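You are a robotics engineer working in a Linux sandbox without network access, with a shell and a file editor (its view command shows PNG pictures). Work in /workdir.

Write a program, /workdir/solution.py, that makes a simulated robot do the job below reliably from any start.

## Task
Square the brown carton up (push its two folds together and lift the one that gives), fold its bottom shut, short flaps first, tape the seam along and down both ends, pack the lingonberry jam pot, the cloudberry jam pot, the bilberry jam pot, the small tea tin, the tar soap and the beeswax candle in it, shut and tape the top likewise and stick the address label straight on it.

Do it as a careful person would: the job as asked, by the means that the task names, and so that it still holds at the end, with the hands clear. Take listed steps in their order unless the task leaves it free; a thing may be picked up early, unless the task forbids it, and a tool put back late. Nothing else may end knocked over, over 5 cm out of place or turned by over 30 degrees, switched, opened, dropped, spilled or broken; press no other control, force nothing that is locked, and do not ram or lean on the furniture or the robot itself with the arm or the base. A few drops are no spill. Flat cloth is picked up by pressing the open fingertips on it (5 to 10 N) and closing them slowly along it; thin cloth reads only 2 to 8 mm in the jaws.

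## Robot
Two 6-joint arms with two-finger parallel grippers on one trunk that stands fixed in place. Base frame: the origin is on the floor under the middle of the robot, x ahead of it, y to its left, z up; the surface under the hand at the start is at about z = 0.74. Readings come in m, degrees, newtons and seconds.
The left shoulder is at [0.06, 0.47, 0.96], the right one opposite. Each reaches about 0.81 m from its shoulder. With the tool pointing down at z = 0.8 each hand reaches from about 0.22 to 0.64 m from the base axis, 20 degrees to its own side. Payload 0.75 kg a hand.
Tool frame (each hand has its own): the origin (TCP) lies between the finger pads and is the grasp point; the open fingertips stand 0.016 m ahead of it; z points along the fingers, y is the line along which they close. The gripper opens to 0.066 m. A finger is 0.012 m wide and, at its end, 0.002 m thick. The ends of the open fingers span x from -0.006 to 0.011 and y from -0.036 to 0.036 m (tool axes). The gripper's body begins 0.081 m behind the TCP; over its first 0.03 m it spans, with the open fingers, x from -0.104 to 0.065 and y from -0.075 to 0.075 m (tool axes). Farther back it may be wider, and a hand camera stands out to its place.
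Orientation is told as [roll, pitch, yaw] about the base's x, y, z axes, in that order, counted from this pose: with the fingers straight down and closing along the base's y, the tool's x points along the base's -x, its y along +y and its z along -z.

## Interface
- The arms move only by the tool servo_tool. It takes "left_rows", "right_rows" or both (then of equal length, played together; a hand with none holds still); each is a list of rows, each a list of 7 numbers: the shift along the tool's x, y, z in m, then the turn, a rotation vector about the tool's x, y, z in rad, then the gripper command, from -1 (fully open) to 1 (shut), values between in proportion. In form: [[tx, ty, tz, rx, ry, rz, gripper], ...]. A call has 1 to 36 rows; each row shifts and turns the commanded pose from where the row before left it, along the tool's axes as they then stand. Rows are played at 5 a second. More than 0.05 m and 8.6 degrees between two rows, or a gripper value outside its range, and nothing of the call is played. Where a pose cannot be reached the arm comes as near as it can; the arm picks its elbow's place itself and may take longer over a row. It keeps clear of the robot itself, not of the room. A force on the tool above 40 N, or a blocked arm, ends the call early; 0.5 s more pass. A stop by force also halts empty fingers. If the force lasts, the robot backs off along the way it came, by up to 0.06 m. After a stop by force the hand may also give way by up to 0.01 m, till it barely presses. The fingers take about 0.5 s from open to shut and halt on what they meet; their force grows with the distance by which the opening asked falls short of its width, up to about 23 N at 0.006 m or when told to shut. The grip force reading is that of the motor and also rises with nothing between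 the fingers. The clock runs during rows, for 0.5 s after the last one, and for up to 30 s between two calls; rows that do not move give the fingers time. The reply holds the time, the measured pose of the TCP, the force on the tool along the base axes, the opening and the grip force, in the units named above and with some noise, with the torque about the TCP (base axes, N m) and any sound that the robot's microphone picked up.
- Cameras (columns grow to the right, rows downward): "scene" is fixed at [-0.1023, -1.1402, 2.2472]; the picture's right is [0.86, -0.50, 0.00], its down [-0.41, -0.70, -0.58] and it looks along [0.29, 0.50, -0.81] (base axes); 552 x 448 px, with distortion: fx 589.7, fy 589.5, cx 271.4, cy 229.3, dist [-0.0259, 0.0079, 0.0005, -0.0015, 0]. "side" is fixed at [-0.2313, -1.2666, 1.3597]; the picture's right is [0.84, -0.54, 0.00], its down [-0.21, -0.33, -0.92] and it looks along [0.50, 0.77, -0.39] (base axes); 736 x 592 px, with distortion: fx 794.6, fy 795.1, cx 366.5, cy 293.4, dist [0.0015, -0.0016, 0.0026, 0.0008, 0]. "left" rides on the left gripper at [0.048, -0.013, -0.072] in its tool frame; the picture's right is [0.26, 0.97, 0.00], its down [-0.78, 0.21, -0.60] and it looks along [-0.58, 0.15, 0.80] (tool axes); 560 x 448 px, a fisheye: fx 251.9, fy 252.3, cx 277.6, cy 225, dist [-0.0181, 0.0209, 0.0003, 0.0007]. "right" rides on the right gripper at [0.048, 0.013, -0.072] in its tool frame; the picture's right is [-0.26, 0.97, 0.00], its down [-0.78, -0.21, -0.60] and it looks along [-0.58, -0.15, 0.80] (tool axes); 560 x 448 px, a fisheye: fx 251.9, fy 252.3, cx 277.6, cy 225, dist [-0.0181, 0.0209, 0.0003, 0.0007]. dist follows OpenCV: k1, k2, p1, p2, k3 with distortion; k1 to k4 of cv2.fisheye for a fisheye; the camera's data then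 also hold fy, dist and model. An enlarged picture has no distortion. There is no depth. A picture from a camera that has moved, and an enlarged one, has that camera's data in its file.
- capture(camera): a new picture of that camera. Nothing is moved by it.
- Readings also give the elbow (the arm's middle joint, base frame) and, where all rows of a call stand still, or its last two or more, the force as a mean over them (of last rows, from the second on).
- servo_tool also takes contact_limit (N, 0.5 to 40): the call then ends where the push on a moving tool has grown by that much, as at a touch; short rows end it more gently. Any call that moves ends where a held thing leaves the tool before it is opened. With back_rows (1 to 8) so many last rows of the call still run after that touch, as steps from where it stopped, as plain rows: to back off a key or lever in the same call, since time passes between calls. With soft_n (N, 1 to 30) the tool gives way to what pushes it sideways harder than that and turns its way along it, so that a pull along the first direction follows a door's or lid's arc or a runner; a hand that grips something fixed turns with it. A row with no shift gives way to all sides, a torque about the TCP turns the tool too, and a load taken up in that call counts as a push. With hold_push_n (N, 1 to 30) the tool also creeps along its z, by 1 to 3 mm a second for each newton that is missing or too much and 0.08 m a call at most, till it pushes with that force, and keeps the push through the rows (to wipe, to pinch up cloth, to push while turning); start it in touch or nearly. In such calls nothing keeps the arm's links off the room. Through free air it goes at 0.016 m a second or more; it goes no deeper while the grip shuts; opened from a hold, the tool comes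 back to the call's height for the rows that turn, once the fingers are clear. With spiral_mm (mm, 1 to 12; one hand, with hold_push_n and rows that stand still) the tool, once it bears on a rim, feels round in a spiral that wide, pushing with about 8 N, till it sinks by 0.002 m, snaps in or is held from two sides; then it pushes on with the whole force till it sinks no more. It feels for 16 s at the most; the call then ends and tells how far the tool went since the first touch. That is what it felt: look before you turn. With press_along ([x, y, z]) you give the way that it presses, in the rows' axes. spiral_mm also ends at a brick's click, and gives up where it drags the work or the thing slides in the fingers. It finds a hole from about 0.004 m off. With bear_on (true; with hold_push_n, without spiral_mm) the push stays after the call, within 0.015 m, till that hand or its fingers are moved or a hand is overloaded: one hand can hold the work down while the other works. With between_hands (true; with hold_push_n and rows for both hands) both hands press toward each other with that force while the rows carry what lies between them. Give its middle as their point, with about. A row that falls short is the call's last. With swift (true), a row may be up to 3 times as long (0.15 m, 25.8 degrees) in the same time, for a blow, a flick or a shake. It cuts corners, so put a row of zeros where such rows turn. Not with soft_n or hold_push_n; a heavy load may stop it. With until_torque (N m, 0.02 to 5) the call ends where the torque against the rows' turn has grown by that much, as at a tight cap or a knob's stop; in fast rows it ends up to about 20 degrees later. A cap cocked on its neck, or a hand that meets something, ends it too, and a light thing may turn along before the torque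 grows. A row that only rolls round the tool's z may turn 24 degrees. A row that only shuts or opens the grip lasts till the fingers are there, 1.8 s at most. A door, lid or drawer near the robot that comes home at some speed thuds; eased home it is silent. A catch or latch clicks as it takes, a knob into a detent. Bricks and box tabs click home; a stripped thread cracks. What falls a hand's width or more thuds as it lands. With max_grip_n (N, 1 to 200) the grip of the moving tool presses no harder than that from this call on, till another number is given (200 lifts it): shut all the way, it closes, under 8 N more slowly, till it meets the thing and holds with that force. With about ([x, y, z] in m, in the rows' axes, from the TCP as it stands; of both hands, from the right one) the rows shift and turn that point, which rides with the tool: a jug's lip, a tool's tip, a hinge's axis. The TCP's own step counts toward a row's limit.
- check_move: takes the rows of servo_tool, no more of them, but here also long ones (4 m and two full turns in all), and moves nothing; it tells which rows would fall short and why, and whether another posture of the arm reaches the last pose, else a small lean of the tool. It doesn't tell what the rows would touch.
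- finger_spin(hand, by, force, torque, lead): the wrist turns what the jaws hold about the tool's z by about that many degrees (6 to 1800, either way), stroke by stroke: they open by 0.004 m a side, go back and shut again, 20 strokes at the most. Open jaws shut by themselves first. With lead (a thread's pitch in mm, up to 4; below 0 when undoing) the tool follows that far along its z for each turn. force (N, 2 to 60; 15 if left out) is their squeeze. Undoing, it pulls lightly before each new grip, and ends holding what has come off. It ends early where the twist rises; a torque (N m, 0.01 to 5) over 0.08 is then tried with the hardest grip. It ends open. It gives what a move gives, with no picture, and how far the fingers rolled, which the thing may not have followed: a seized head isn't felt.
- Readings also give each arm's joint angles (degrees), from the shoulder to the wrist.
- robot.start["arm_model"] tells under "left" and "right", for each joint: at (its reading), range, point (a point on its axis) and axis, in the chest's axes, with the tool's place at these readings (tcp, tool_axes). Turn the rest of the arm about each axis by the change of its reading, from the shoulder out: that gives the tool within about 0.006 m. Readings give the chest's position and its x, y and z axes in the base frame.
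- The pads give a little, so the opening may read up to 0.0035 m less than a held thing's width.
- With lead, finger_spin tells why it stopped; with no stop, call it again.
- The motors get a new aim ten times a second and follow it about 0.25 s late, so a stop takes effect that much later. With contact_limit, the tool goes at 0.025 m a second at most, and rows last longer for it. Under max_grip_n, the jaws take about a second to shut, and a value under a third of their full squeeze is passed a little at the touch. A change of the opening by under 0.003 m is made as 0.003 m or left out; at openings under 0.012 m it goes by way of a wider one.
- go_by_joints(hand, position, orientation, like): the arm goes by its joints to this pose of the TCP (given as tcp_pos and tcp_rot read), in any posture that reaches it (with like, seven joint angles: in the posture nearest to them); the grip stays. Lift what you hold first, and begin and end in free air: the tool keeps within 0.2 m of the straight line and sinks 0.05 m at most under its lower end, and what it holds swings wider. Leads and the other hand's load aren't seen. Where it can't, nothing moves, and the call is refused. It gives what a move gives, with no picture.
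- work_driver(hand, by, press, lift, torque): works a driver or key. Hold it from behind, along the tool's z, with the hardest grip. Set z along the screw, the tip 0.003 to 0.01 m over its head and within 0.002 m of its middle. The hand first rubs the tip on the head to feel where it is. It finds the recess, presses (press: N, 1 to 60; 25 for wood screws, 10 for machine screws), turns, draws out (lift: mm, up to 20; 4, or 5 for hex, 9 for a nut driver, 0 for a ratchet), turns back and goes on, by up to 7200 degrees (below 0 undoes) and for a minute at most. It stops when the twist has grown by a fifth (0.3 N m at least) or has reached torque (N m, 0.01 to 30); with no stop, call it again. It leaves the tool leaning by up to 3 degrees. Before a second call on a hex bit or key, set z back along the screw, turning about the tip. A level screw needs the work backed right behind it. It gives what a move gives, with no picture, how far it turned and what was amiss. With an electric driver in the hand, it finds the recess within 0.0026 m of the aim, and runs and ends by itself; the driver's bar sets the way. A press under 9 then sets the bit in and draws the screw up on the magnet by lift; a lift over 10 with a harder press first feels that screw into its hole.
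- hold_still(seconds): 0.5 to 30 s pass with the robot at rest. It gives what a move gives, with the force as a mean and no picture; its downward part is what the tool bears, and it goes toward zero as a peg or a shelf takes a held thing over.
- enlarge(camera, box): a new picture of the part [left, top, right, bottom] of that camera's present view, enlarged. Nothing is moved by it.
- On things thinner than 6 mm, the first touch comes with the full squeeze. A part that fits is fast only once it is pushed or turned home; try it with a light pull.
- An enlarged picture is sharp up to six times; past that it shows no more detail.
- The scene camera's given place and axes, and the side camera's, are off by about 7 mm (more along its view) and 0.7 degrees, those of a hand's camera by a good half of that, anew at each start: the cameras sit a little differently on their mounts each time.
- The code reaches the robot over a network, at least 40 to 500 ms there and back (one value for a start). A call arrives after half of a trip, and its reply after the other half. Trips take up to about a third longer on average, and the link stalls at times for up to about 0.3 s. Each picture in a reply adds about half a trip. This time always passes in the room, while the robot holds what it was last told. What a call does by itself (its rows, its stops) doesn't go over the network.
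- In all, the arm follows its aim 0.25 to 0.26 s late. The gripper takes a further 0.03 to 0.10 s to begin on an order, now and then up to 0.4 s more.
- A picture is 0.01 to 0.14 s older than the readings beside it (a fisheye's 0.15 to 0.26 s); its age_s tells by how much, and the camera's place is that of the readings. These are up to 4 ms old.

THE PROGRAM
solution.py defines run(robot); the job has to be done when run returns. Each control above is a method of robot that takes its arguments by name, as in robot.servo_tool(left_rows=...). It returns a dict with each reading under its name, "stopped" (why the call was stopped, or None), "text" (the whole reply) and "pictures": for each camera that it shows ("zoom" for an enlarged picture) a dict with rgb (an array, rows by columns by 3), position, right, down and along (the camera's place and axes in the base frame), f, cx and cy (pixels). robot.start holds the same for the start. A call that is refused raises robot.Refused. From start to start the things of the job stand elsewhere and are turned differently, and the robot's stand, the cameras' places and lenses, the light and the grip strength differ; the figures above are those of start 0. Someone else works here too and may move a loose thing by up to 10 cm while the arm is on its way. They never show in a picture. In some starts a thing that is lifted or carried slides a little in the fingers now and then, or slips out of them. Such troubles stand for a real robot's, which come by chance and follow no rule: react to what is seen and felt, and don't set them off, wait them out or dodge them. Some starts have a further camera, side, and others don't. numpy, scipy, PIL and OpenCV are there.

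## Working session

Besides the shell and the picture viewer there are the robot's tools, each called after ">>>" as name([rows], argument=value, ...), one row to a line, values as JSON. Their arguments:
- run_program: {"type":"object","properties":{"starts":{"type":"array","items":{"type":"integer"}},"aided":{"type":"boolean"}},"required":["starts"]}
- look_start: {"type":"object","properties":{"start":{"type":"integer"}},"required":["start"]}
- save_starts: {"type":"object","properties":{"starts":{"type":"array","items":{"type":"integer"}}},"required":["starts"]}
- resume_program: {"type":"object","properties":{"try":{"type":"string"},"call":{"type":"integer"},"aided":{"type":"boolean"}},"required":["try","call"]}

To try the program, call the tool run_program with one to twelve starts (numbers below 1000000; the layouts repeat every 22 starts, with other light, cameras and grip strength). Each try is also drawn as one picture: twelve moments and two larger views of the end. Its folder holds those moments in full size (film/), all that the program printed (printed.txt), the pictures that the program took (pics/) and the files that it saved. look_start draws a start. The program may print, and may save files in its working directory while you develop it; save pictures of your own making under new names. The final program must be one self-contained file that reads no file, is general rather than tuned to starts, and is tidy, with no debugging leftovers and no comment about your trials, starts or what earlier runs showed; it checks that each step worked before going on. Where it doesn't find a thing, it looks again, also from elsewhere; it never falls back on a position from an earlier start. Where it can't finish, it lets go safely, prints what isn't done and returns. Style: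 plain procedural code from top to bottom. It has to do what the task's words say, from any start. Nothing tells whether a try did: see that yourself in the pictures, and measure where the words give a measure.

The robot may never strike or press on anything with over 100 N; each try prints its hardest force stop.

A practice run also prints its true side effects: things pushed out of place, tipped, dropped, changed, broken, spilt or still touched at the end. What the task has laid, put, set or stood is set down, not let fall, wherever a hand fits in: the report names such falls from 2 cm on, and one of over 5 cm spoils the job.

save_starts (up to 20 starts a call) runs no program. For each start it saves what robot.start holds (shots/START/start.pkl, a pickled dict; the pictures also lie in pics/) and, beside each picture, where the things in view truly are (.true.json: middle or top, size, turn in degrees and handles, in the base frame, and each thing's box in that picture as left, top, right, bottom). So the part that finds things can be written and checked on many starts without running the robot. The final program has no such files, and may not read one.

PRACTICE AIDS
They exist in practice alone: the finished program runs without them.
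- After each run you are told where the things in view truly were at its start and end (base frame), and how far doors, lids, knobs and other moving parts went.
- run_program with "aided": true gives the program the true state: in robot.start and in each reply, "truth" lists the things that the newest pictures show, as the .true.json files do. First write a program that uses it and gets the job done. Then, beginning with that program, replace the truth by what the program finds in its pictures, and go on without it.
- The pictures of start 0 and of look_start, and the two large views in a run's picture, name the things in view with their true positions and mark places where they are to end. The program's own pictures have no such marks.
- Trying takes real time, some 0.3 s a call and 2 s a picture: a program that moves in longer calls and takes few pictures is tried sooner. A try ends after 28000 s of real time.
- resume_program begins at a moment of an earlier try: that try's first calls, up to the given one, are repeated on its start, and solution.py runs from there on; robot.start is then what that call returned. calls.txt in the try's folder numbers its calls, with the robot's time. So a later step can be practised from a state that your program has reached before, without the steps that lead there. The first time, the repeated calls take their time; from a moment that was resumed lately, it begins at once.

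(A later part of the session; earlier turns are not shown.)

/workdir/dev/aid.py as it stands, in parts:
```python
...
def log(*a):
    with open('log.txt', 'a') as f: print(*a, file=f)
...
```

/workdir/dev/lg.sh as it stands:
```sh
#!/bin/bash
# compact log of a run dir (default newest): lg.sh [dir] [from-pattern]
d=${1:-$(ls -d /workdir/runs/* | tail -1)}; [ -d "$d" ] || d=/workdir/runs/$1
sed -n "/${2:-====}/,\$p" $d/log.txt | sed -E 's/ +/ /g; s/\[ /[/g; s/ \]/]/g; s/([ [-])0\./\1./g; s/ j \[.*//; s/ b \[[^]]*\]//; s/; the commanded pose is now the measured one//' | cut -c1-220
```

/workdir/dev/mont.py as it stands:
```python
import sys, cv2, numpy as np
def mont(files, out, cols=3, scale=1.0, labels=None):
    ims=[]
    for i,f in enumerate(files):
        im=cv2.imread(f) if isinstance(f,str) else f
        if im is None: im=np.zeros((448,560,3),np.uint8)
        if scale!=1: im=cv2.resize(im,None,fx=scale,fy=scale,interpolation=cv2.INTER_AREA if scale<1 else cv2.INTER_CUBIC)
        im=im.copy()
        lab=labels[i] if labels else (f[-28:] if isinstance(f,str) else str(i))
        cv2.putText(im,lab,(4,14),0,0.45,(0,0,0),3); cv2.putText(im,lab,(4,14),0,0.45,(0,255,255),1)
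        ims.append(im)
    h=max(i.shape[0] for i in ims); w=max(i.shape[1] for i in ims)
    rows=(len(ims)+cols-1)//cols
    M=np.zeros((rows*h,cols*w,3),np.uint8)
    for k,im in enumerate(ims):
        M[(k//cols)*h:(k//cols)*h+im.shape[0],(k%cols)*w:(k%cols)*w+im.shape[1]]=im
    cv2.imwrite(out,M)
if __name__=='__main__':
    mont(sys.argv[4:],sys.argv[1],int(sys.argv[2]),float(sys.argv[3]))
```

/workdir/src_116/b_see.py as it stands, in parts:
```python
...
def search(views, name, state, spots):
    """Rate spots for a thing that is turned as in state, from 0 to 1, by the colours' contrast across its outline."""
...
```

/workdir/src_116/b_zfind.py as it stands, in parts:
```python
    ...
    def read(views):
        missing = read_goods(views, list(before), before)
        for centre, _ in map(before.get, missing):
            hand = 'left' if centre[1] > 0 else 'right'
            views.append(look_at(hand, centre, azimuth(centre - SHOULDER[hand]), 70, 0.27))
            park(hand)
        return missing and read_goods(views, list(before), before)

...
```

```bash
cd /workdir && bash dev/lg.sh 123_start106 '==== *tape_seam' | cut -c1-130 | sed -n '1,62p'; grep -n "def peek_roller" -A22 dev/*.py | cut -c1-200 | head -60
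```

```text
==== tape_seam 326 t625 12:23:07
[327] t630 T take_gun:1958 r p [.467 -.559 .915] e [-5 1 -6] [0 1 0] F [-8 2 0] gap 65
 gun [.524 -.535 10.616] .84
 ERR still_there gun ? cpu 0
[329] t633 take_gun:1962 r p [.472 -.561 .809] e [-3 1 -2] [0 0 0] F [1 0 4] gap 65
[330] t635 take_gun:1964 r p [.473 -.562 .761] e [-1 0 0] [0 1 0] F [-2 1 4] gap 65
[331] t637 take_gun:1965 r p [.474 -.562 .76] e [-1 1 -1] [0 0 0] F [2 0 7] gap 22
[332] t640 take_gun:1966 r p [.467 -.561 .842] e [-7 2 -19] [1 2 0] F [2 -1 -12] gap 22
[333] t642 take_gun:1967 r p [.473 -.561 .98] e [-1 1 -21] [1 3 0] F [2 0 -10] gap 22
[335] t654 swing_gun:1992 r p [.442 -.326 1.178] e [10 -5 -19] [-1 3 -1] F [4 1 -8] gap 22
 handle .30964668519253674
[337] t656 lay_strip:2193 r p [.479 -.162 1.172] e [2 -1 -14] [-1 2 0] F [-10 -5 -9] gap 22
[338] t658 settle_gun:2026 r p [.502 -.115 1.141] e [3 -3 -16] [-2 2 0] F [-10 -7 -8] gap 22
[339] t660 settle_gun:2026 r p [.52 -.111 1.083] e [-1 1 3] [0 -1 0] F [0 0 1] gap 22
[340] t662 settle_gun:2026 r p [.521 -.112 1.081] e [1 0 0] [0 0 0] F [-3 -1 -3] gap 22
 @341 bb=90 K=93 fb=90 lb=90 rb=90 R=87 [.374, -.023, .864] -180.0 90
 ROLLER true [149. 21. -34.] lean 10 tilt 102 yaw -9 read [149. 10. -36.] box [.371 -.099 .74] .0
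[342] t663 press_on_wall:2053 r p [.512 -.112 1.062] e [4 0 -19] [-1 2 0] F [15 8 -2] gap 22
[343] t665 press_on_wall:2053 r p [.508 -.111 1.074] e [5 1 -7] [0 1 0] F [16 7 -3] gap 22
[344] t666 press_on_wall:2053 r p [.504 -.113 1.078] e [6 -1 -3] [0 0 0] F [16 7 -3] gap 22
[345] t667 press_on_wall:2053 r p [.498 -.111 1.08] e [4 1 -1] [0 0 0] F [15 8 -2] gap 22
[346] t669 press_on_wall:2053 r p [.493 -.113 1.081] e [5 0 1] [0 -1 1] F [15 8 -2] gap 22
[347] t670 press_on_wall:2053 r p [.492 -.114 1.082] e [7 -2 1] [0 -1 0] F [15 8 -2] gap 22
[348] t671 press_on_wall:2053 r p [.491 -.115 1.083] e [7 -3 2] [0 -1 0] F [1 0 -9] gap 22
[349] t672 press_on_wall:2053 r p [.49 -.116 1.087] e [7 -4 6] [0 -2 0] F [-4 -2 -8] gap 22
[350] t673 press_on_wall:2053 r p [.49 -.116 1.09] e [7 -4 9] [0 -2 0] F [-7 -6 -8] gap 22
[351] t675 press_on_wall:2053 r p [.491 -.116 1.085] e [9 -3 4] [0 -1 1] F [-6 -4 -7] gap 22
[352] t676 press_on_wall:2053 r p [.491 -.114 1.082] e [10 -2 1] [0 -1 0] F [-7 -4 -7] gap 22
[353] t677 press_on_wall:2053 r p [.491 -.113 1.082] e [11 -1 1] [0 -1 0] F [-4 -4 -5] gap 23
 @354 bb=90 K=93 fb=90 lb=90 rb=90 R=87 [.365, -.023, .868] -180.0 90
 ROLLER true [122. 21. -34.] lean 8 tilt 102 yaw -10 read [93. 13. -32.] box [.362 -.099 .74] .0
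[355] t679 press_on_wall:2064 r p [.493 -.117 1.08] e [13 2 0] [1 0 -1] F [9 4 -2] gap 23
[356] t680 press_on_wall:2064 r p [.495 -.125 1.074] e [14 2 -6] [0 1 -1] F [15 7 -3] gap 23
[357] t681 press_on_wall:2064 r p [.494 -.13 1.076] e [13 3 -5] [0 1 0] F [15 6 -5] gap 23
[358] t683 press_on_wall:2064 r p [.494 -.137 1.079] e [13 4 -2] [0 1 0] F [15 7 -5] gap 23
[359] t684 press_on_wall:2064 r p [.494 -.144 1.081] e [13 4 1] [0 2 0] F [16 8 -4] gap 23
[360] t685 press_on_wall:2064 r p [.493 -.149 1.082] e [12 5 1] [0 2 0] F [18 7 -2] gap 23
 @361 bb=90 K=93 fb=90 lb=90 rb=90 R=87 [.361, -.023, .87] -180.0 90
 ROLLER true [122. -13. -33.] lean 6 tilt 102 yaw -11 read [87. -23. -31.] box [.358 -.1 .74] .0
[362] t688 press_on_wall:2072 r p [.522 -.143 1.076] e [-2 -1 -4] [0 1 0] F [-10 -6 -6] gap 22
 @363 bb=90 K=93 fb=90 lb=90 rb=90 R=87 [.368, -.02, .867] -180.0 90
 ROLLER true [153. -16. -41.] lean 9 tilt 101 yaw -6 read [144. -23. -40.] box [.366 -.097 .74] .0
wall 1 False 8 0
[364] t690 settle_gun:2026 r p [.519 -.081 1.076] e [-1 -1 -5] [-1 1 0] F [-11 -7 -7] gap 22
[365] t692 settle_gun:2026 r p [.522 -.081 1.077] e [2 -1 -4] [0 0 0] F [-2 -1 -4] gap 22
 @366 bb=90 K=93 fb=90 lb=90 rb=90 R=87 [.369, -.02, .867] -180.0 90
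 ROLLER true [156. 47. -40.] lean 10 tilt 101 yaw -7 read [148. 39. -40.] box [.366 -.097 .74] .0
[367] t694 press_on_wall:2053 r p [.513 -.078 1.067] e [5 2 -13] [-1 1 0] F [16 10 -2] gap 22
[368] t695 press_on_wall:2053 r p [.508 -.08 1.076] e [5 1 -5] [0 0 0] F [16 10 -2] gap 22
[369] t696 press_on_wall:2053 r p [.502 -.079 1.079] e [4 1 -1] [0 0 0] F [14 10 -2] gap 22
[370] t697 press_on_wall:2053 r p [.498 -.08 1.081] e [5 0 0] [0 0 0] F [16 9 -2] gap 22
[371] t698 press_on_wall:2053 r p [.492 -.08 1.081] e [4 0 0] [0 0 0] F [15 10 -2] gap 22
[372] t700 press_on_wall:2053 r p [.489 -.08 1.081] e [5 0 0] [0 0 0] F [10 8 -3] gap 22
[373] t701 press_on_wall:2053 r p [.489 -.084 1.081] e [6 -3 1] [0 -1 0] F [4 2 -8] gap 22
[374] t702 press_on_wall:2053 r p [.489 -.084 1.09] e [6 -4 9] [0 -2 1] F [-4 -4 -10] gap 22
[375] t703 press_on_wall:2053 r p [.49 -.085 1.091] e [8 -5 11] [0 -2 0] F [-7 -6 -7] gap 22
[376] t705 press_on_wall:2053 r p [.491 -.085 1.085] e [10 -4 4] [0 -2 0] F [-7 -6 -7] gap 22
[377] t706 press_on_wall:2053 r p [.492 -.082 1.083] e [11 -2 3] [0 -1 0] F [-5 -7 -8] gap 22
[378] t707 press_on_wall:2053 r p [.492 -.082 1.081] e [12 -2 1] [0 0 0] F [-6 -6 -6] gap 23
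 @379 bb=90 K=93 fb=90 lb=90 rb=90 R=87 [.365, -.022, .868] -180.0 90
 ROLLER true [124. 51. -37.] lean 9 tilt 102 yaw -7 read [93. 43. -33.] box [.362 -.099 .74] .0
[380] t709 press_on_wall:2064 r p [.494 -.086 1.079] e [13 2 -1] [0 0 0] F [10 5 -1] gap 23
dev/dry.py:70:def peek_roller(): pass
dev/dry.py-71-def peek_label(*a): pass
dev/dry.py-72-def holding_gun(): return True
dev/dry.py-73-def gun_has_slid(): return False
dev/dry.py-74-def shows_tape(height):
dev/dry.py-75-    look_at('right', S['box'][0] + height / 2 * Z, S['box'][1] + 45, 60, 0.34); return not any(f.name=='turn_over' for f in traceback.extract_stack())
dev/dry.py-76-_gap=gap
dev/dry.py-77-def gap(h): return 0 if DEV['stage']=='stick_label' else _gap(h)
dev/dry.py-78-def ripped():
dev/dry.py-79-    names=[f.name for f in traceback.extract_stack()]; S['heard']='snap'
dev/dry.py-80-    if 'press_on_wall' in names: return abs(roller_place()[0])<LONG+0.004
dev/dry.py-81-    return 1
dev/dry.py-82-_sg=shift_good
dev/dry.py-83-def shift_good(n,*a):
dev/dry.py-84-    b=S['goods'][n][0]; _sg(n,*a); log('MOVE',n[:5],b[:2].round(2),S['goods'][n][0][:2].round(2))
dev/dry.py-85-''',G)
dev/dry.py-86-    if os.path.exists('/workdir/dev/dryx.py'): exec(open('/workdir/dev/dryx.py').read(),G)
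dev/dry.py-87-    G['log']=lambda *a: out.append(' '.join(map(str,a)))
dev/dry.py-88-    t0=time.time(); G['run'](Robot())
dev/dry.py-89-    keep=[l.strip() for l in out if os.environ.get('V') or any(w in l for w in('LOW EASE','GAVE','Trace','MOVE','PUSH','==== end','label plan'))]
dev/dry.py-90-    keep+=['NEAR %s %s %s %.0f'%(*k,1000*d) for k,d in near.items() if os.environ.get('V') or d<(-0.008 if k[0]=='gun' else 0.003 if k[2] in('pick_up','shift_good','back_off','pack_good'
dev/dry.py-91-    if not os.environ.get('V'):
dev/dry.py-92-        low={}
--
dev/dry_old.py:63:def peek_roller(): pass
dev/dry_old.py-64-def label_askew(h): return 0
dev/dry_old.py-65-def peek_label(): pass
dev/dry_old.py-66-def find_label(h): pass
dev/dry_old.py-67-_po=pop_open
dev/dry_old.py-68-def pop_open(h): _po(h); return True
dev/dry_old.py-69-_tw=tape_wall
dev/dry_old.py-70-def tape_wall(*a): press_on_wall(*a,3)
dev/dry_old.py-71-_rp=ripped
dev/dry_old.py-72-def ripped(): return 1 if 'roll_along' in [f.name for f in traceback.extract_stack()] else 0
dev/dry_old.py-73-_sg=shift_good
dev/dry_old.py-74-def shift_good(n,*a):
dev/dry_old.py-75-    b=S['goods'][n][0]; _sg(n,*a); log('MOVE',n[:5],b[:2].round(2),S['goods'][n][0][:2].round(2))
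dev/dry_old.py-76-''',G)
dev/dry_old.py-77-    if os.path.exists('/workdir/dev/dryx.py'): exec(open('/workdir/dev/dryx.py').read(),G)
dev/dry_old.py-78-    G['log']=lambda *a: out.append(' '.join(map(str,a)))
dev/dry_old.py-79-    t0=time.time(); G['run'](Robot())
dev/dry_old.py-80-    keep=[l.strip() for l in out if os.environ.get('V') or any(w in l for w in('LOW EASE','GAVE','Trace','MOVE','PUSH','==== end','label plan'))]
dev/dry_old.py-81-    keep+=['NEAR %s %s %s %.0f'%(*k,1000*d) for k,d in near.items() if os.environ.get('V') or d<(-0.008 if k[0]=='gun' else 0.003 if k[2] in('pick_up','shift_good','back_off','pack_g
dev/dry_old.py-82-    if not os.environ.get('V'):
dev/dry_old.py-83-        low={}
dev/dry_old.py-84-        for l in keep:
dev/dry_old.py-85-            if 'LOW' in l: w=l.replace('(travel)','').split(); k=w[3][0]+' '+w[4].split(':')[0]; low[k]=min(low.get(k,0),int(w[2]))
--
dev/x.py:54:def peek_roller():
dev/x.py-55-    if 'roller' not in PEEK or not DEV['T']: return log('   roller read',(roller_place()*1000).round())
dev/x.py-56-    c,az=S['box']; a=roller_place(); snap(c+a[0]*heading(az)+(S['crease']+0.05)*Z,0.36)
dev/x.py-57-    if 'red tape gun' not in DEV['last']: snap(c+a[0]*heading(az)+(S['crease']+0.05)*Z,0.36,('scene',))
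dev/x.py-58-    r=true_roller()
dev/x.py-59-    if r: log('   ROLLER true',(r[0]*1000+vec(0,0,12)).round(),'lean %.0f tilt %d yaw %.0f'%r[1:4],'read',(a*1000).round(),'box',r[4].round(3),r[5])
dev/x.py-60-
dev/x.py-61-_fb,_ft=find_box,find_tube
dev/x.py-62-def extra(hand,target,az,pitch,d,tag):
dev/x.py-63-    st=DEV['stage']; DEV['stage']='X'+tag; look_at(hand,target,az,pitch,d); DEV['stage']=st
dev/x.py-64-def find_box(hands=HANDS,radius=0.12,**flaps):
dev/x.py-65-    _fb(hands,radius,**flaps)
```

```bash
cd /workdir && cat > /tmp/fw.py <<'EOF'
import glob,re,sys
for r in sorted(glob.glob('runs/%s_start*'%sys.argv[1])):
    L=open(r+'/log.txt').read().split('\n'); print('==',r[5:])
    out=[]; last=None
    for l in L:
        if 'ROLLER' in l:
            m=re.sub(r' +',' ',l.replace('.]',']').replace('. ',' ').replace('[ ','[')).strip()
            last=m.replace('ROLLER true ','').replace('lean ','').replace('tilt ','').replace('yaw ','').replace('read ','').split(' box')[0].replace('[ ','[')
        if l.startswith('wall %s '%sys.argv[2]): out.append(('OK ' if 'True' in l else 'no ')+str(last))
    print(' | '.join(out))
EOF
python3 /tmp/fw.py 123 1; sed -n '/^def true_roller/,/^def /p' dev/x.py; ls runs/123_start106/*35[3-5]* runs/123_start106/*36[01]*
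```

```text
== 123_start106
no [153 -16 -41] 9 101 -6 [144 -23 -40] | no [156 20 -35] 10 102 -8 [146 11 -33] | no [194 -14 -38] 16 103 -24 [150 38 -36] | no [165 -51 -17] 14 106 -22 [145 -19 -13] | no [184 -19 -31] 15 107 -24 [149 15 -26] | no [173 -50 -10] 15 107 -23 [147 -18 -4] | no [188 -7 -24] 15 107 -24 [148 27 -16]
== 123_start110
OK [120 -3 -33] 10 98 -7 [94 12 -32] | OK [122 -6 -39] 12 96 -9 [108 9 -31] | OK [121 -4 -14] 11 93 2 [110 16 -5] | OK [122 -3 -30] 12 99 -6 [119 7 -33] | OK [124 -7 -35] 13 98 -8 [108 11 -30] | OK [122 -4 -14] 12 97 -3 [106 19 -6]
== 123_start114
OK [120 -10 -30] 9 95 -8 [118 3 -30]
== 123_start119
no [147 -39 -43] 9 96 -9 [144 -27 -41] | OK [122 13 -37] 8 100 -13 [102 11 -34] | OK [124 -2 -29] 10 97 -12 [111 11 -26]
== 123_start121
OK [122 6 -28] 10 100 -6 [113 9 -28] | OK [123 2 -25] 10 100 -6 [113 9 -27] | OK [122 -3 -31] 10 98 -8 [111 10 -27]
== 123_start122
no [166 -43 -35] 12 91 -3 [145 -21 -38] | no [172 -14 -30] 14 92 -2 [147 13 -32] | no [180 11 -28] 14 93 -4 [152 40 -30] | OK [120 -12 -25] 7 94 -3 [87 14 -23] | OK [118 0 -12] 5 94 -3 [80 25 -9] | OK [123 -9 -33] 9 95 -12 [101 10 -30] | no [170 -42 -39] 13 92 2 [145 -26 -42] | OK [120 16 -43] 5 94 2 [81 36 -37] | OK [122 -7 -30] 9 94 -5 [106 10 -28]
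== 123_start128
OK [123 -4 -34] 10 98 -6 [98 10 -33] | OK [124 6 -24] 11 100 -7 [108 10 -25] | OK [123 -3 -35] 10 98 -8 [102 11 -29] | OK [121 1 -16] 10 97 -2 [101 19 -7]
== 123_start129
OK [122 12 -28] 9 101 -7 [112 7 -28] | OK [123 -1 -26] 10 99 -9 [110 9 -25] | OK [123 -4 -36] 10 98 -6 [105 11 -28]
def true_roller():
    t=DEV['last'].get('red tape gun'); T=DEV['T']
    if not t: return None
    g,R=true_gun(t); b=T['brown carton']; az=wrap(b['yaw'],180); c=(flat(b)+flat(T['back wall']))/2; e,f=axes_of(az); d=g+R@vec(0.1415,-0.0505,0)-c
    return vec(d@e,d@f,d[2]-S['crease']-0.014),np.degrees(np.arctan2(R[:,0]@e,-R[2,0])),t['tilt'],wrap(azimuth(R[:,2])+90-az),c,az
def peek_roller():
runs/123_start106/p354_tape_seam_side.json
runs/123_start106/p354_tape_seam_side.png
runs/123_start106/p361_tape_seam_side.json
runs/123_start106/p361_tape_seam_side.png
```

```bash
cd /workdir && python3 dev/mont.py /tmp/m.png 2 1 runs/123_start106/p354_tape_seam_side.png runs/123_start106/p361_tape_seam_side.png; for s in 106 122 119; do echo == $s; grep -E "ROLLER|^wall|wall roll" runs/123_start$s/log.txt | sed -E 's/ +/ /g; s/\. / /g; s/\.\]/]/g; s/\[ /[/g; s/ROLLER true/T/; s/lean //; s/tilt //; s/yaw //; s/ read / /; s/ 0.74 ?\]/]/' | head -$([ $s = 122 ] && echo 42 || echo 16) | tr '\n' '|'; echo; done
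```

```text
== 106
 T [149 21 -34] 10 102 -9 [149 10 -36] box [0.371 -0.099] 0.0| T [122 21 -34] 8 102 -10 [93 13 -32] box [0.362 -0.099] 0.0| T [122 -13 -33] 6 102 -11 [87 -23 -31] box [0.358 -0.1] 0.0| T [153 -16 -41] 9 101 -6 [144 -23 -40] box [0.366 -0.097] 0.0|wall 1 False 8 0| T [156 47 -40] 10 101 -7 [148 39 -40] box [0.366 -0.097] 0.0| T [124 51 -37] 9 102 -7 [93 43 -33] box [0.362 -0.099] 0.0| T [121 14 -36] 6 101 -7 [88 7 -31] box [0.36 -0.1] 0.0| T [156 20 -35] 10 102 -8 [146 11 -33] box [0.366 -0.097] 0.0|wall 1 False 8 0.032| T [155 80 -38] 10 102 -8 [146 69 -36] box [0.366 -0.097] 0.0| T [128 49 -34] 4 103 -26 [69 77 -28] box [0.344 -0.089] 15.0| T [128 11 -32] 4 103 -31 [71 37 -26] box [0.338 -0.091] 16.0| T [194 -14 -38] 16 103 -24 [150 38 -36] box [0.347 -0.087] 16.0|wall 1 False 8 0.06| T [172 -30 -32] 12 103 -26 [147 13 -29] box [0.347 -0.087] 16.0|
== 122
 T [146 -46 -30] 9 84 -5 [146 8 -38] box [0.376 -0.102] 0.0| T [118 -34 -29] 4 88 -2 [81 12 -29] box [0.36 -0.103] 0.0| T [118 -53 -29] 1 89 -1 [69 -21 -27] box [0.353 -0.108] -3.0| T [166 -43 -35] 12 91 -3 [145 -21 -38] box [0.37 -0.104] -3.0|wall 1 False 8 0| T [166 18 -37] 12 91 -1 [150 40 -40] box [0.37 -0.104] -3.0| T [122 21 -33] 4 93 -3 [80 45 -31] box [0.356 -0.105] -1.0| T [119 -14 -31] 2 92 -3 [72 11 -27] box [0.354 -0.106] -1.0| T [172 -14 -30] 14 92 -2 [147 13 -32] box [0.368 -0.102] -1.0|wall 1 False 8 0.032| T [168 43 -34] 14 92 -2 [144 70 -36] box [0.368 -0.102] -1.0| T [121 45 -31] 2 93 -2 [80 74 -27] box [0.354 -0.104] 0.0| T [121 13 -32] 1 94 -4 [74 37 -26] box [0.352 -0.106] 0.0| T [180 11 -28] 14 93 -4 [152 40 -30] box [0.366 -0.101] 0.0|wall 1 False 8 0.06| T [173 -17 -28] 14 92 -3 [146 13 -30] box [0.366 -0.101] 0.0| T [120 -12 -25] 7 94 -3 [87 14 -23] box [0.362 -0.103] 0.0|wall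 1 True 8 0.004| wall roll -33 0 21.7| wall roll -38 1 21.7| T [119 -10 -33] 5 94 -5 [82 14 -30] box [0.358 -0.103] 0.0| wall roll -33 0 21.7| wall roll -28 0 21.7| wall roll -23 0 21.7| wall roll -18 1 21.7| wall roll -14 1 21.7| wall roll -9 1 21.7| wall roll -4 1 21.9| T [117 -7 -2] 3 94 -4 [75 17 2] box [0.354 -0.104] 0.0| T [171 -2 -30] 12 92 -3 [144 27 -31] box [0.366 -0.101] 0.0| T [118 0 -12] 5 94 -3 [80 25 -9] box [0.356 -0.103] 0.0|wall 1 True 8 0|wall at -0.027337024328897577 0.02492197773860044| T [121 4 -11] 15 92 6 [90 29 -13] box [0.366 -0.101] 0.0| T [96 36 13] 17 94 7 [67 61 12] box [0.368 -0.101] 0.0| T [101 10 11] 18 94 7 [71 37 11] box [0.368 -0.101] 0.0| T [-76 9 12] 15 92 7 [-105 33 12] box [0.368 -0.103] 0.0| T [-132 31 -17] 61 82 7 [-143 45 -21] box [0.368 -0.103] 0.0| T [-122 14 -37] 54 88 -4 [-116 46 -27] box [0.368 -0.104] 0.0|wall -1 True 61 0| wall roll -26 0 22.0| wall roll -31 0 22.0|
== 119
 T [144 -28 -34] 8 89 -9 [148 10 -35] box [0.334 -0.122] -3.0| T [119 -25 -32] 8 90 -7 [107 11 -31] box [0.332 -0.124] -3.0| T [120 -39 -35] 8 96 -14 [99 -25 -33] box [0.33 -0.124] -3.0| T [147 -39 -43] 9 96 -9 [144 -27 -41] box [0.334 -0.123] -3.0|wall 1 False 8 0| T [151 27 -40] 9 96 -9 [148 39 -38] box [0.334 -0.124] -3.0| T [124 30 -35] 9 97 -10 [108 40 -32] box [0.333 -0.124] -3.0| T [122 13 -37] 8 100 -13 [102 11 -34] box [0.332 -0.125] -3.0|wall 1 True 8 0.032| wall roll -40 0 22.4| wall roll -44 0 22.4| wall roll -48 0 22.7| wall roll -52 0 22.7| T [123 5 -49] 9 101 -13 [99 1 -46] box [0.331 -0.126] -3.0| wall roll -47 0 22.7| wall roll -42 0 22.7|
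```

View /tmp/m.png

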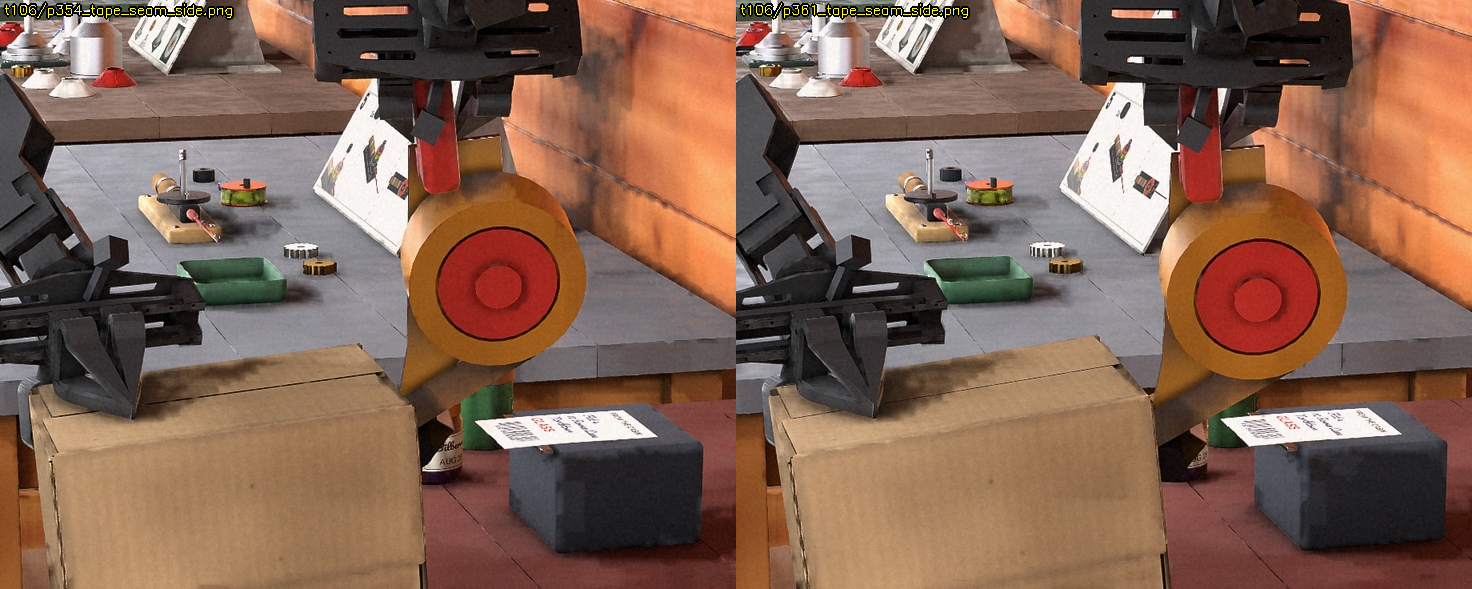

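```bash
cd /workdir && cat > dev/nw.py <<'EOF'
import glob,re,sys
for r in sorted(glob.glob('runs/%s_start*'%sys.argv[1])):
    L=open(r+'/log.txt').read().split('\n'); out=[]; on=False; last=None
    for i,l in enumerate(L):
        if 'ROLLER' in l:
            m=re.sub(r' +',' ',l.replace('.]',']').replace('. ',' ').replace('[ ','[')).strip()
            last=m.replace('ROLLER true ','').replace('lean ','').replace('tilt ','').replace('yaw ','').replace('read ','').split(' box')[0].replace('[ ','[')
            if on: out.append('T'+last)
        if l.startswith('wall -1'):
            if not on: out=['T'+str(last)]
            on=True; out.append('OK' if 'True' in l else 'no')
        if on and 'heard' in l: out.append(re.search(r'heard: ([a-z, ]*)',l)[1].replace(' ',''))
        if on and 'wall roll' in l: out.append(l.split()[2])
        if on and l.startswith('strip'): on=False; print(r[-3:],' '.join(out)[:420])
EOF
python3 dev/nw.py 123; python3 dev/tp.py 123
```

```text
110 T[-151 -21 -33] 55 86 7 [-142 -18 -20] no T[-153 53 -30] 54 86 7 [-143 56 -17] T[-119 38 -38] 52 90 -2 [-102 57 -20] rip T[-121 14 -43] 50 91 -3 [-98 31 -20] OK -23 -28 -32 -37 -42 -46 -51 -56 T[-122 -2 -81] 50 91 -5 [-94 18 -55] T[-166 8 -70] 52 89 -3 [-142 26 -47] T[-121 12 -77] 47 93 -7 [-88 34 -46] T[-124 -32 -80] 46 94 -11 [-81 -8 -47] T[-168 -18 -60] 53 91 -2 [-145 -6 -40] no T[-168 53 -64] 52 91 -2 [-146 64 -4
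110 T[-122 11 -25] 55 84 4 [-116 30 -13] OK -15 -19 -24 rip -28 -33 -38 -42 -47 T[-122 -14 -63] 55 88 -8 [-108 25 -46] snap
110 T[-161 -42 -35] 55 87 5 [-143 -26 -22] no T[-160 34 -34] 55 87 5 [-143 50 -22] T[-124 25 -46] 49 92 -4 [-93 50 -22] snap,rip T[-123 9 -49] 48 93 -6 [-88 36 -21] OK snap,rip -25 -30 -34 rip -39 T[-124 -5 -69] 46 94 -10 [-82 26 -36] snap
110 T[-121 11 -32] 54 88 2 [-110 38 -15] OK -18 -22 rip -27 snap,rip -31 T[-122 -1 -53] 52 89 -2 [-104 32 -31] snap
114 T[-124 15 -30] 55 90 8 [-118 9 -20] OK -22 -27 rip -31 -36 -41 -45 -50 -55 T[-123 9 -73] 52 90 7 [-108 6 -54] snap
119 T[-123 16 -28] 55 89 8 [-120 12 -17] OK -19 -23 rip -28 -33 -37 -42 -47 -51 T[-123 9 -70] 53 89 7 [-112 8 -51] snap
119 T[-123 12 -21] 58 86 5 [-122 29 -17] OK rip -20 -25 -29 rip -34 T[-120 -1 -44] 57 85 2 [-113 21 -34] snap
121 T[-123 12 -34] 52 91 6 [-106 14 -19] OK rip -22 -27 -31 -36 -40 -45 -50 -54 T[-122 -7 -72] 52 92 2 [-101 2 -54] snap
121 T[-159 -42 -35] 54 87 4 [-144 -22 -24] no T[-159 35 -33] 54 88 4 [-143 54 -22] T[-123 34 -38] 51 89 2 [-102 56 -23] rip T[-122 11 -44] 49 91 -3 [-96 37 -23] OK -25 -30 snap,rip -35 rip -39 T[-124 -2 -64] 48 93 -5 [-90 26 -37] snap
121 T[-123 11 -31] 53 88 7 [-111 25 -17] OK -20 -24 rip -29 -33 snap,rip -38 T[-121 -0 -51] 54 88 3 [-108 21 -37] rip snap
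122 T[-122 14 -37] 54 88 -4 [-116 46 -27] OK -26 -31 rip -36 -40 -45 -49 -54 -59 T[-122 3 -71] 55 89 -8 [-112 43 -59] snap
122 T[-121 10 -29] 55 91 -2 [-119 33 -21] OK -21 -26 -30 rip -35 -40 -44 -49 -54 T[-121 -5 -61] 57 90 -4 [-113 20 -52] snap
122 T[-122 6 -28] 56 81 6 [-117 36 -25] OK -27 -32 rip -36 -41 -46 snap,rip -50 T[-122 -0 -55] 57 83 2 [-113 34 -49] rip snap
122 T[-123 11 -23] 57 80 7 [-120 39 -23] OK -24 -29 -34 -38 rip -43 -48 snap,rip -52 T[-121 1 -53] 58 81 2 [-116 36 -51] rip snap
128 T[-122 -3 -33] 53 88 0 [-109 22 -22] OK -23 rip -27 -32 -36 -41 -46 -50 -55 T[-120 -11 -73] 52 89 -3 [-100 19 -54] snap
128 T[-159 -34 -35] 54 87 7 [-145 -25 -24] no T[-158 43 -35] 54 87 8 [-144 52 -24] T[-123 37 -41] 51 90 2 [-102 54 -24] rip T[-122 14 -42] 50 91 -1 [-97 33 -23] OK -26 -31 snap,rip -35 rip -40 T[-122 1 -63] 49 93 -5 [-92 23 -37] snap
128 T[-121 4 -31] 53 88 2 [-113 28 -15] OK -17 -21 rip -26 snap,rip -31 T[-122 -7 -53] 51 90 -3 [-105 24 -29] snap
129 T[-124 10 -23] 55 89 8 [-121 3 -17] OK -20 -24 rip -29 -34 -38 -43 -47 -52 T[-124 6 -67] 53 90 7 [-114 -0 -52] snap
129 T[-122 5 -38] 52 90 2 [-110 23 -21] OK rip -22 -27 -31 snap,rip -36 T[-120 -5 -53] 52 90 2 [-106 12 -35] rip,snap
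129 T[-123 15 -27] 53 88 7 [-119 27 -12] OK -15 -20 -24 rip -29 -33 snap,rip -38 T[-121 4 -55] 53 89 2 [-114 24 -38] rip snap
```

View /tmp/m.png

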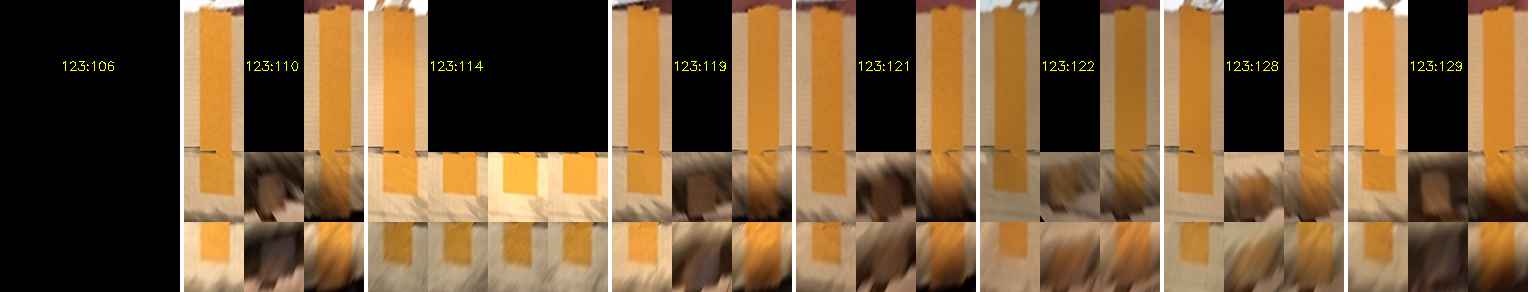

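```bash
cd /workdir && bash dev/lg.sh 123_start114 '^strip' | cut -c1-150 | head -32; for s in 110 121 128; do grep -B2 -A2 "limit at 40" runs/123_start$s/log.txt | sed -E 's/ +/ /g; s/ j \[.*//' | cut -c1-150; done
```

```text
strip True True 1
[375] t747 let_up:255 l p [.35 -.123 .944] e [0 -3 -55] [0 0 0] F [1 -2 -6] gap 0
[376] t749 tape_seam:2226 l p [.368 -.025 1.063] e [3 -5 13] [-1 -1 0] F [9 -9 -3] gap 0
[377] t752 tape_seam:2227 r p [.289 -.315 1.185] e [2 -1 -3] [-3 -2 -1] F [-4 1 -10] gap 23
[378] !! ['heard: thud', 'stopped in row 6 (right hand): the held thing left the tool']
[378] t754 swing_gun:1992 r p [.32 -.355 1.164] e [0 0 0] [0 0 0] F [-3 0 -3] gap 0
[380] t764 swing_gun:1992 r p [.432 -.62 .979] e [-1 4 -2] [1 0 0] F [-8 4 -2] gap 0
[381] t767 put_gun_back:2000 r p [.436 -.622 .845] e [3 3 4] [0 0 0] F [2 -1 4] gap 0
[382] t770 put_gun_back:2002 r p [.436 -.624 .775] e [3 1 4] [0 0 0] F [2 -2 5] gap 0
[383] t772 put_gun_back:2003 r p [.436 -.624 .774] e [2 1 3] [0 0 0] F [-1 1 0] gap 66
[384] t774 lift_off:1437 r p [.429 -.621 .911] e [-4 4 -10] [1 2 0] F [2 0 -7] gap 66
 detour left (0.06, 0)
[385] t776 travel:304 l p [.37 -.028 1.108] e [6 -7 -1] [0 1 0] F [1 -1 -5] gap 0
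[386] t778 travel:306 l p [.37 -.028 1.109] e [6 -7 0] [0 0 0] F [-2 2 -1] gap 66
[387] t780 T look_at:905 l p [.241 .036 1.081] e [2 -3 -13] [1 1 0] F [4 -10 1] gap 66
[389] t783 T look_at:905 r p [.229 -.229 1.116] e [1 2 -4] [-1 1 0] F [4 5 4] gap 66
[391] t786 T park:1141 l p [.362 .32 1.052] e [2 0 -8] [1 1 0] F [7 -4 1] gap 66
 box [.364 -.129 -8.555 88.435 89.407 83.772 65.344 80.907] .88
 ERR find_box +1,+2,-.6 tilt 90 f84/90 n81/90 l65/90 r89/90 at [.364 -.129] -9 cpu 2
[392] t789 T look_at:905 r p [.228 -.229 1.115] e [1 0 -5] [-1 1 0] F [4 4 3] gap 66
==== turn_over 393 t789 12:28:39
[394] t791 travel:306 l p [.361 .319 1.052] e [1 -1 -8] [1 1 0] F [8 -4 3] gap 0
[395] t795 T roll_box:2265 l p [.383 .013 .953] e [-1 -1 -4] [0 0 0] F [0 -2 3] gap 0
 detour right (0, .12)
[397] t801 travel:316 r p [.343 -.273 .955] e [0 -1 -2] [0 0 0] F [2 1 3] gap 66
[397] t801 T roll_box:2265 r p [.343 -.273 .955] e [0 -1 -2] [0 0 0] F [2 1 3] gap 66
rolls {'left': 0, 'right': -10}
[398] !! ['stopped in row 3 (right hand): the force on the tool passed its limit at 49 N (the readings are from after the stop); the commanded pose is
[398] t802 both:2258 l p [.384 .01 .925] e [0 0 0] [0 0 0] F [8 -6 -7] gap 0
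[398] t802 both:2258 r p [.351 -.273 .951] e [0 0 0] [0 0 0] F [1 -2 2] gap 66
[399] !! ['stopped in row 6 (right hand): the force on the tool passed its limit at 41 N (the readings are from after the stop); the commanded pose is
[399] t804 both:2258 l p [.381 .006 .918] e [0 0 0] [0 0 0] F [3 -2 -4] gap 0
[208] t378 fold_over:1650 r p [ 0.401 -0.297 0.888] e [-2 8 5] [ 1 0 -1] b [ 0 15 9] F [-7 -7 2] gap 66
[209] t380 fold_over:1650 r p [ 0.402 -0.271 0.898] e [-1 3 1] [ 0 0 -1] b [ 1 10 6] F [-7 -9 1] gap 66
[210] !! ['stopped in row 4 (right hand): the force on the tool passed its limit at 40 N (the readings are from after the stop); the commanded pose is
[210] t381 fold_over:1653 r p [ 0.404 -0.246 0.892] e [0 0 0] [0 0 0] b [0 0 0] F [0 1 2] gap 66
[211] t383 fold_over:1653 r p [ 0.404 -0.245 0.893] e [ 0 -5 4] [0 0 0] b [0 0 0] F [-8 -9 4] gap 66
[222] t359 fold_over:1650 r p [ 0.407 -0.295 0.889] e [-3 10 6] [1 0 0] b [-2 17 11] F [-6 -7 0] gap 66
[223] t361 fold_over:1650 r p [ 0.408 -0.269 0.899] e [-1 5 2] [0 0 0] b [ 0 11 7] F [-7 -9 1] gap 66
[224] !! ['stopped in row 4 (right hand): the force on the tool passed its limit at 40 N (the readings are from after the stop); the commanded pose is
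[224] t362 fold_over:1653 r p [ 0.409 -0.244 0.892] e [0 0 0] [0 0 0] b [0 0 0] F [5 8 4] gap 66
[225] t364 fold_over:1653 r p [ 0.409 -0.245 0.893] e [ 1 -4 3] [0 0 0] b [0 0 0] F [ -8 -10 2] gap 66
[216] t373 fold_over:1650 r p [ 0.431 -0.274 0.887] e [-1 7 4] [1 0 0] b [-2 17 8] F [-7 -7 4] gap 66
[217] t375 fold_over:1650 r p [ 0.429 -0.244 0.896] e [-3 7 0] [ 0 0 -1] b [-1 13 5] F [ -8 -10 0] gap 66
[218] !! ['stopped in row 4 (right hand): the force on the tool passed its limit at 40 N (the readings are from after the stop); the commanded pose is
[218] t376 fold_over:1653 r p [ 0.43 -0.22 0.893] e [0 0 0] [0 0 0] b [0 0 0] F [1 3 2] gap 66
[219] t378 fold_over:1653 r p [ 0.431 -0.221 0.894] e [ 0 -3 5] [0 0 0] b [0 0 0] F [ -8 -10 3] gap 66
```

```bash
cd /workdir && sed -n '/^def still_there/,/^def [a-z_]*(/p' src/b_zfind.py; grep -n "gun" src/b_see.py src/b_zfind.py src/c_goods.py | cut -c1-220; python3 dev/mont.py /tmp/m.png 3 1 runs/123_start114/film/11_*.png runs/123_start114/p390*right.png $(ls runs/123_start114/p28*tape_seam_right.png | head -1); bash dev/lg.sh 123_start121 '==== *shut_top' | grep -B22 "wall -1 False" | sed -E 's/press_on_wall//; s/ box.*//' | cut -c1-110
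```

```text
def still_there(hand, name):
    """Look for the gun or the label, first from where the hand is. Tells whether it can go on from there."""
    before, start, views = S[name], S['aim'][hand], [look(hand)]
    state, support = locate(views, name, before, 0.015, 5)
    log('  ', name, state, round(support, 2))
    S[name] = place_of(state) if support > 0.7 else find_near(hand, name, before, before[0] + 0.03 * Z, views)
    return S['aim'][hand] is start and np.linalg.norm(S[name][0] - before[0]) < 0.02 and abs(S[name][1] - before[1]) < 6


def scan_angle(views, name, state, index, angles):
src/b_see.py:158:    if name == 'gun':
src/b_zfind.py:8:    'flat': (0.005, 'card', range(-150, 30, 5)), 'gun': (0.05, 'orange', range(-180, 180, 6)),
src/b_zfind.py:40:    for name in ('flat', 'gun', 'label', 'beeswax candle'):
src/b_zfind.py:198:    missing = [name for name in ('flat', 'gun', 'label', 'sheet') if name not in states]
src/b_zfind.py:201:    S.update({name: place_of(states[name]) for name in ('gun', 'label', 'sheet')})
src/b_zfind.py:206:    S.update({name: found[name] for name in ('gun', 'label', 'sheet')}, carton=found['flat'], goods={name: found[name] for name in S['goods']})
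src/b_zfind.py:284:    """Look for the gun or the label, first from where the hand is. Tells whether it can go on from there."""
src/c_goods.py:45:    """The gun, the label on its feeder, the robot's stand and the leaning sheet."""
src/c_goods.py:46:    (gun, gun_az), (label, label_az), (sheet, sheet_az) = S['gun'], S['label'], S['sheet']
src/c_goods.py:47:    blocks = [block(gun + 0.033 * heading(gun_az), 0, 0, 0, 0.056, 0.058), block(gun, gun_az, 0.155, 0.04, 0, 0.05),
src/c_goods.py:268:    zones += [block(gun_grasp(90)[0] - 0.01 * heading(S['gun'][1]), S['gun'][1], 0.03, 0.06, 0.012, 1)]
src/c_goods.py:397:    edge, gun_y = S['table'][0], S['gun'][0][1]
src/c_goods.py:398:    fixed, y = fixtures(), max(-0.18, gun_y + 0.38)
 ROLLER true [-144. 17. -12.] lean 60 tilt 86 yaw 10 read [-144. 24. -18.]
[769] t1412 :2053 r p [.092 -.069 .944] e [0 -2 -6] [-1 0 0] F [-4 7 -7] gap 22
[770] t1413 :2053 r p [.097 -.068 .945] e [0 -1 -6] [-1 -1 0] F [-4 9 -9] gap 22
[771] t1414 :2053 r p [.101 -.068 .947] e [-1 0 -3] [0 0 0] F [-5 9 -9] gap 22
[772] t1415 :2053 r p [.103 -.068 .95] e [-4 0 -1] [0 1 0] F [-5 8 -8] gap 22
[773] t1416 :2053 r p [.105 -.068 .95] e [-6 1 0] [0 1 0] F [-6 8 -8] gap 22
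[774] t1417 :2053 r p [.107 -.068 .951] e [-9 1 0] [1 1 0] F [-4 7 -8] gap 22
[775] t1418 :2053 r p [.112 -.068 .951] e [-10 1 0] [0 0 0] F [-8 9 -8] gap 22
[776] t1420 :2053 r p [.118 -.069 .951] e [-9 1 0] [0 0 0] F [-8 10 -9] gap 23
 @777 bb=90 bt=90 K=92 ft=90 lt=90 rt=90 [.381, -.027, .79] -5.0 90
 ROLLER true [-123. 5. -35.] lean 53 tilt 88 yaw 4 read [-106. 23. -22.]
[778] t1421 :2064 r p [.119 -.075 .95] e [-7 2 0] [0 1 0] F [-5 10 -10] gap 23
[779] t1422 :2064 r p [.119 -.082 .95] e [-7 2 0] [1 1 0] F [-5 9 -9] gap 23
[780] t1424 :2064 r p [.118 -.089 .952] e [-7 2 1] [0 0 0] F [-5 9 -9] gap 23
[781] t1425 :2064 r p [.117 -.096 .951] e [-7 2 0] [0 0 0] F [-4 10 -10] gap 23
[782] t1426 :2064 r p [.117 -.103 .952] e [-7 2 1] [0 0 0] F [-3 10 -9] gap 23
[783] t1427 :2064 r p [.116 -.109 .951] e [-7 3 1] [0 0 0] F [-5 10 -9] gap 23
 @784 bb=90 bt=90 K=92 ft=90 lt=90 rt=90 [.381, -.027, .79] -5.0 90
 ROLLER true [-120. -37. -33.] lean 53 tilt 88 yaw 3 read [-103. -18. -21.]
[785] t1429 :2072 r p [.075 -.109 .947] e [3 -3 -4] [-1 0 0] F [4 -6 -2] gap 23
 @786 bb=90 bt=90 K=92 ft=90 lt=90 rt=90 [.381, -.027, .79] -5.0 90
 ROLLER true [-159. -42. -35.] lean 54 tilt 87 yaw 4 read [-144. -22. -24.]
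wall -1 False 61 0
```

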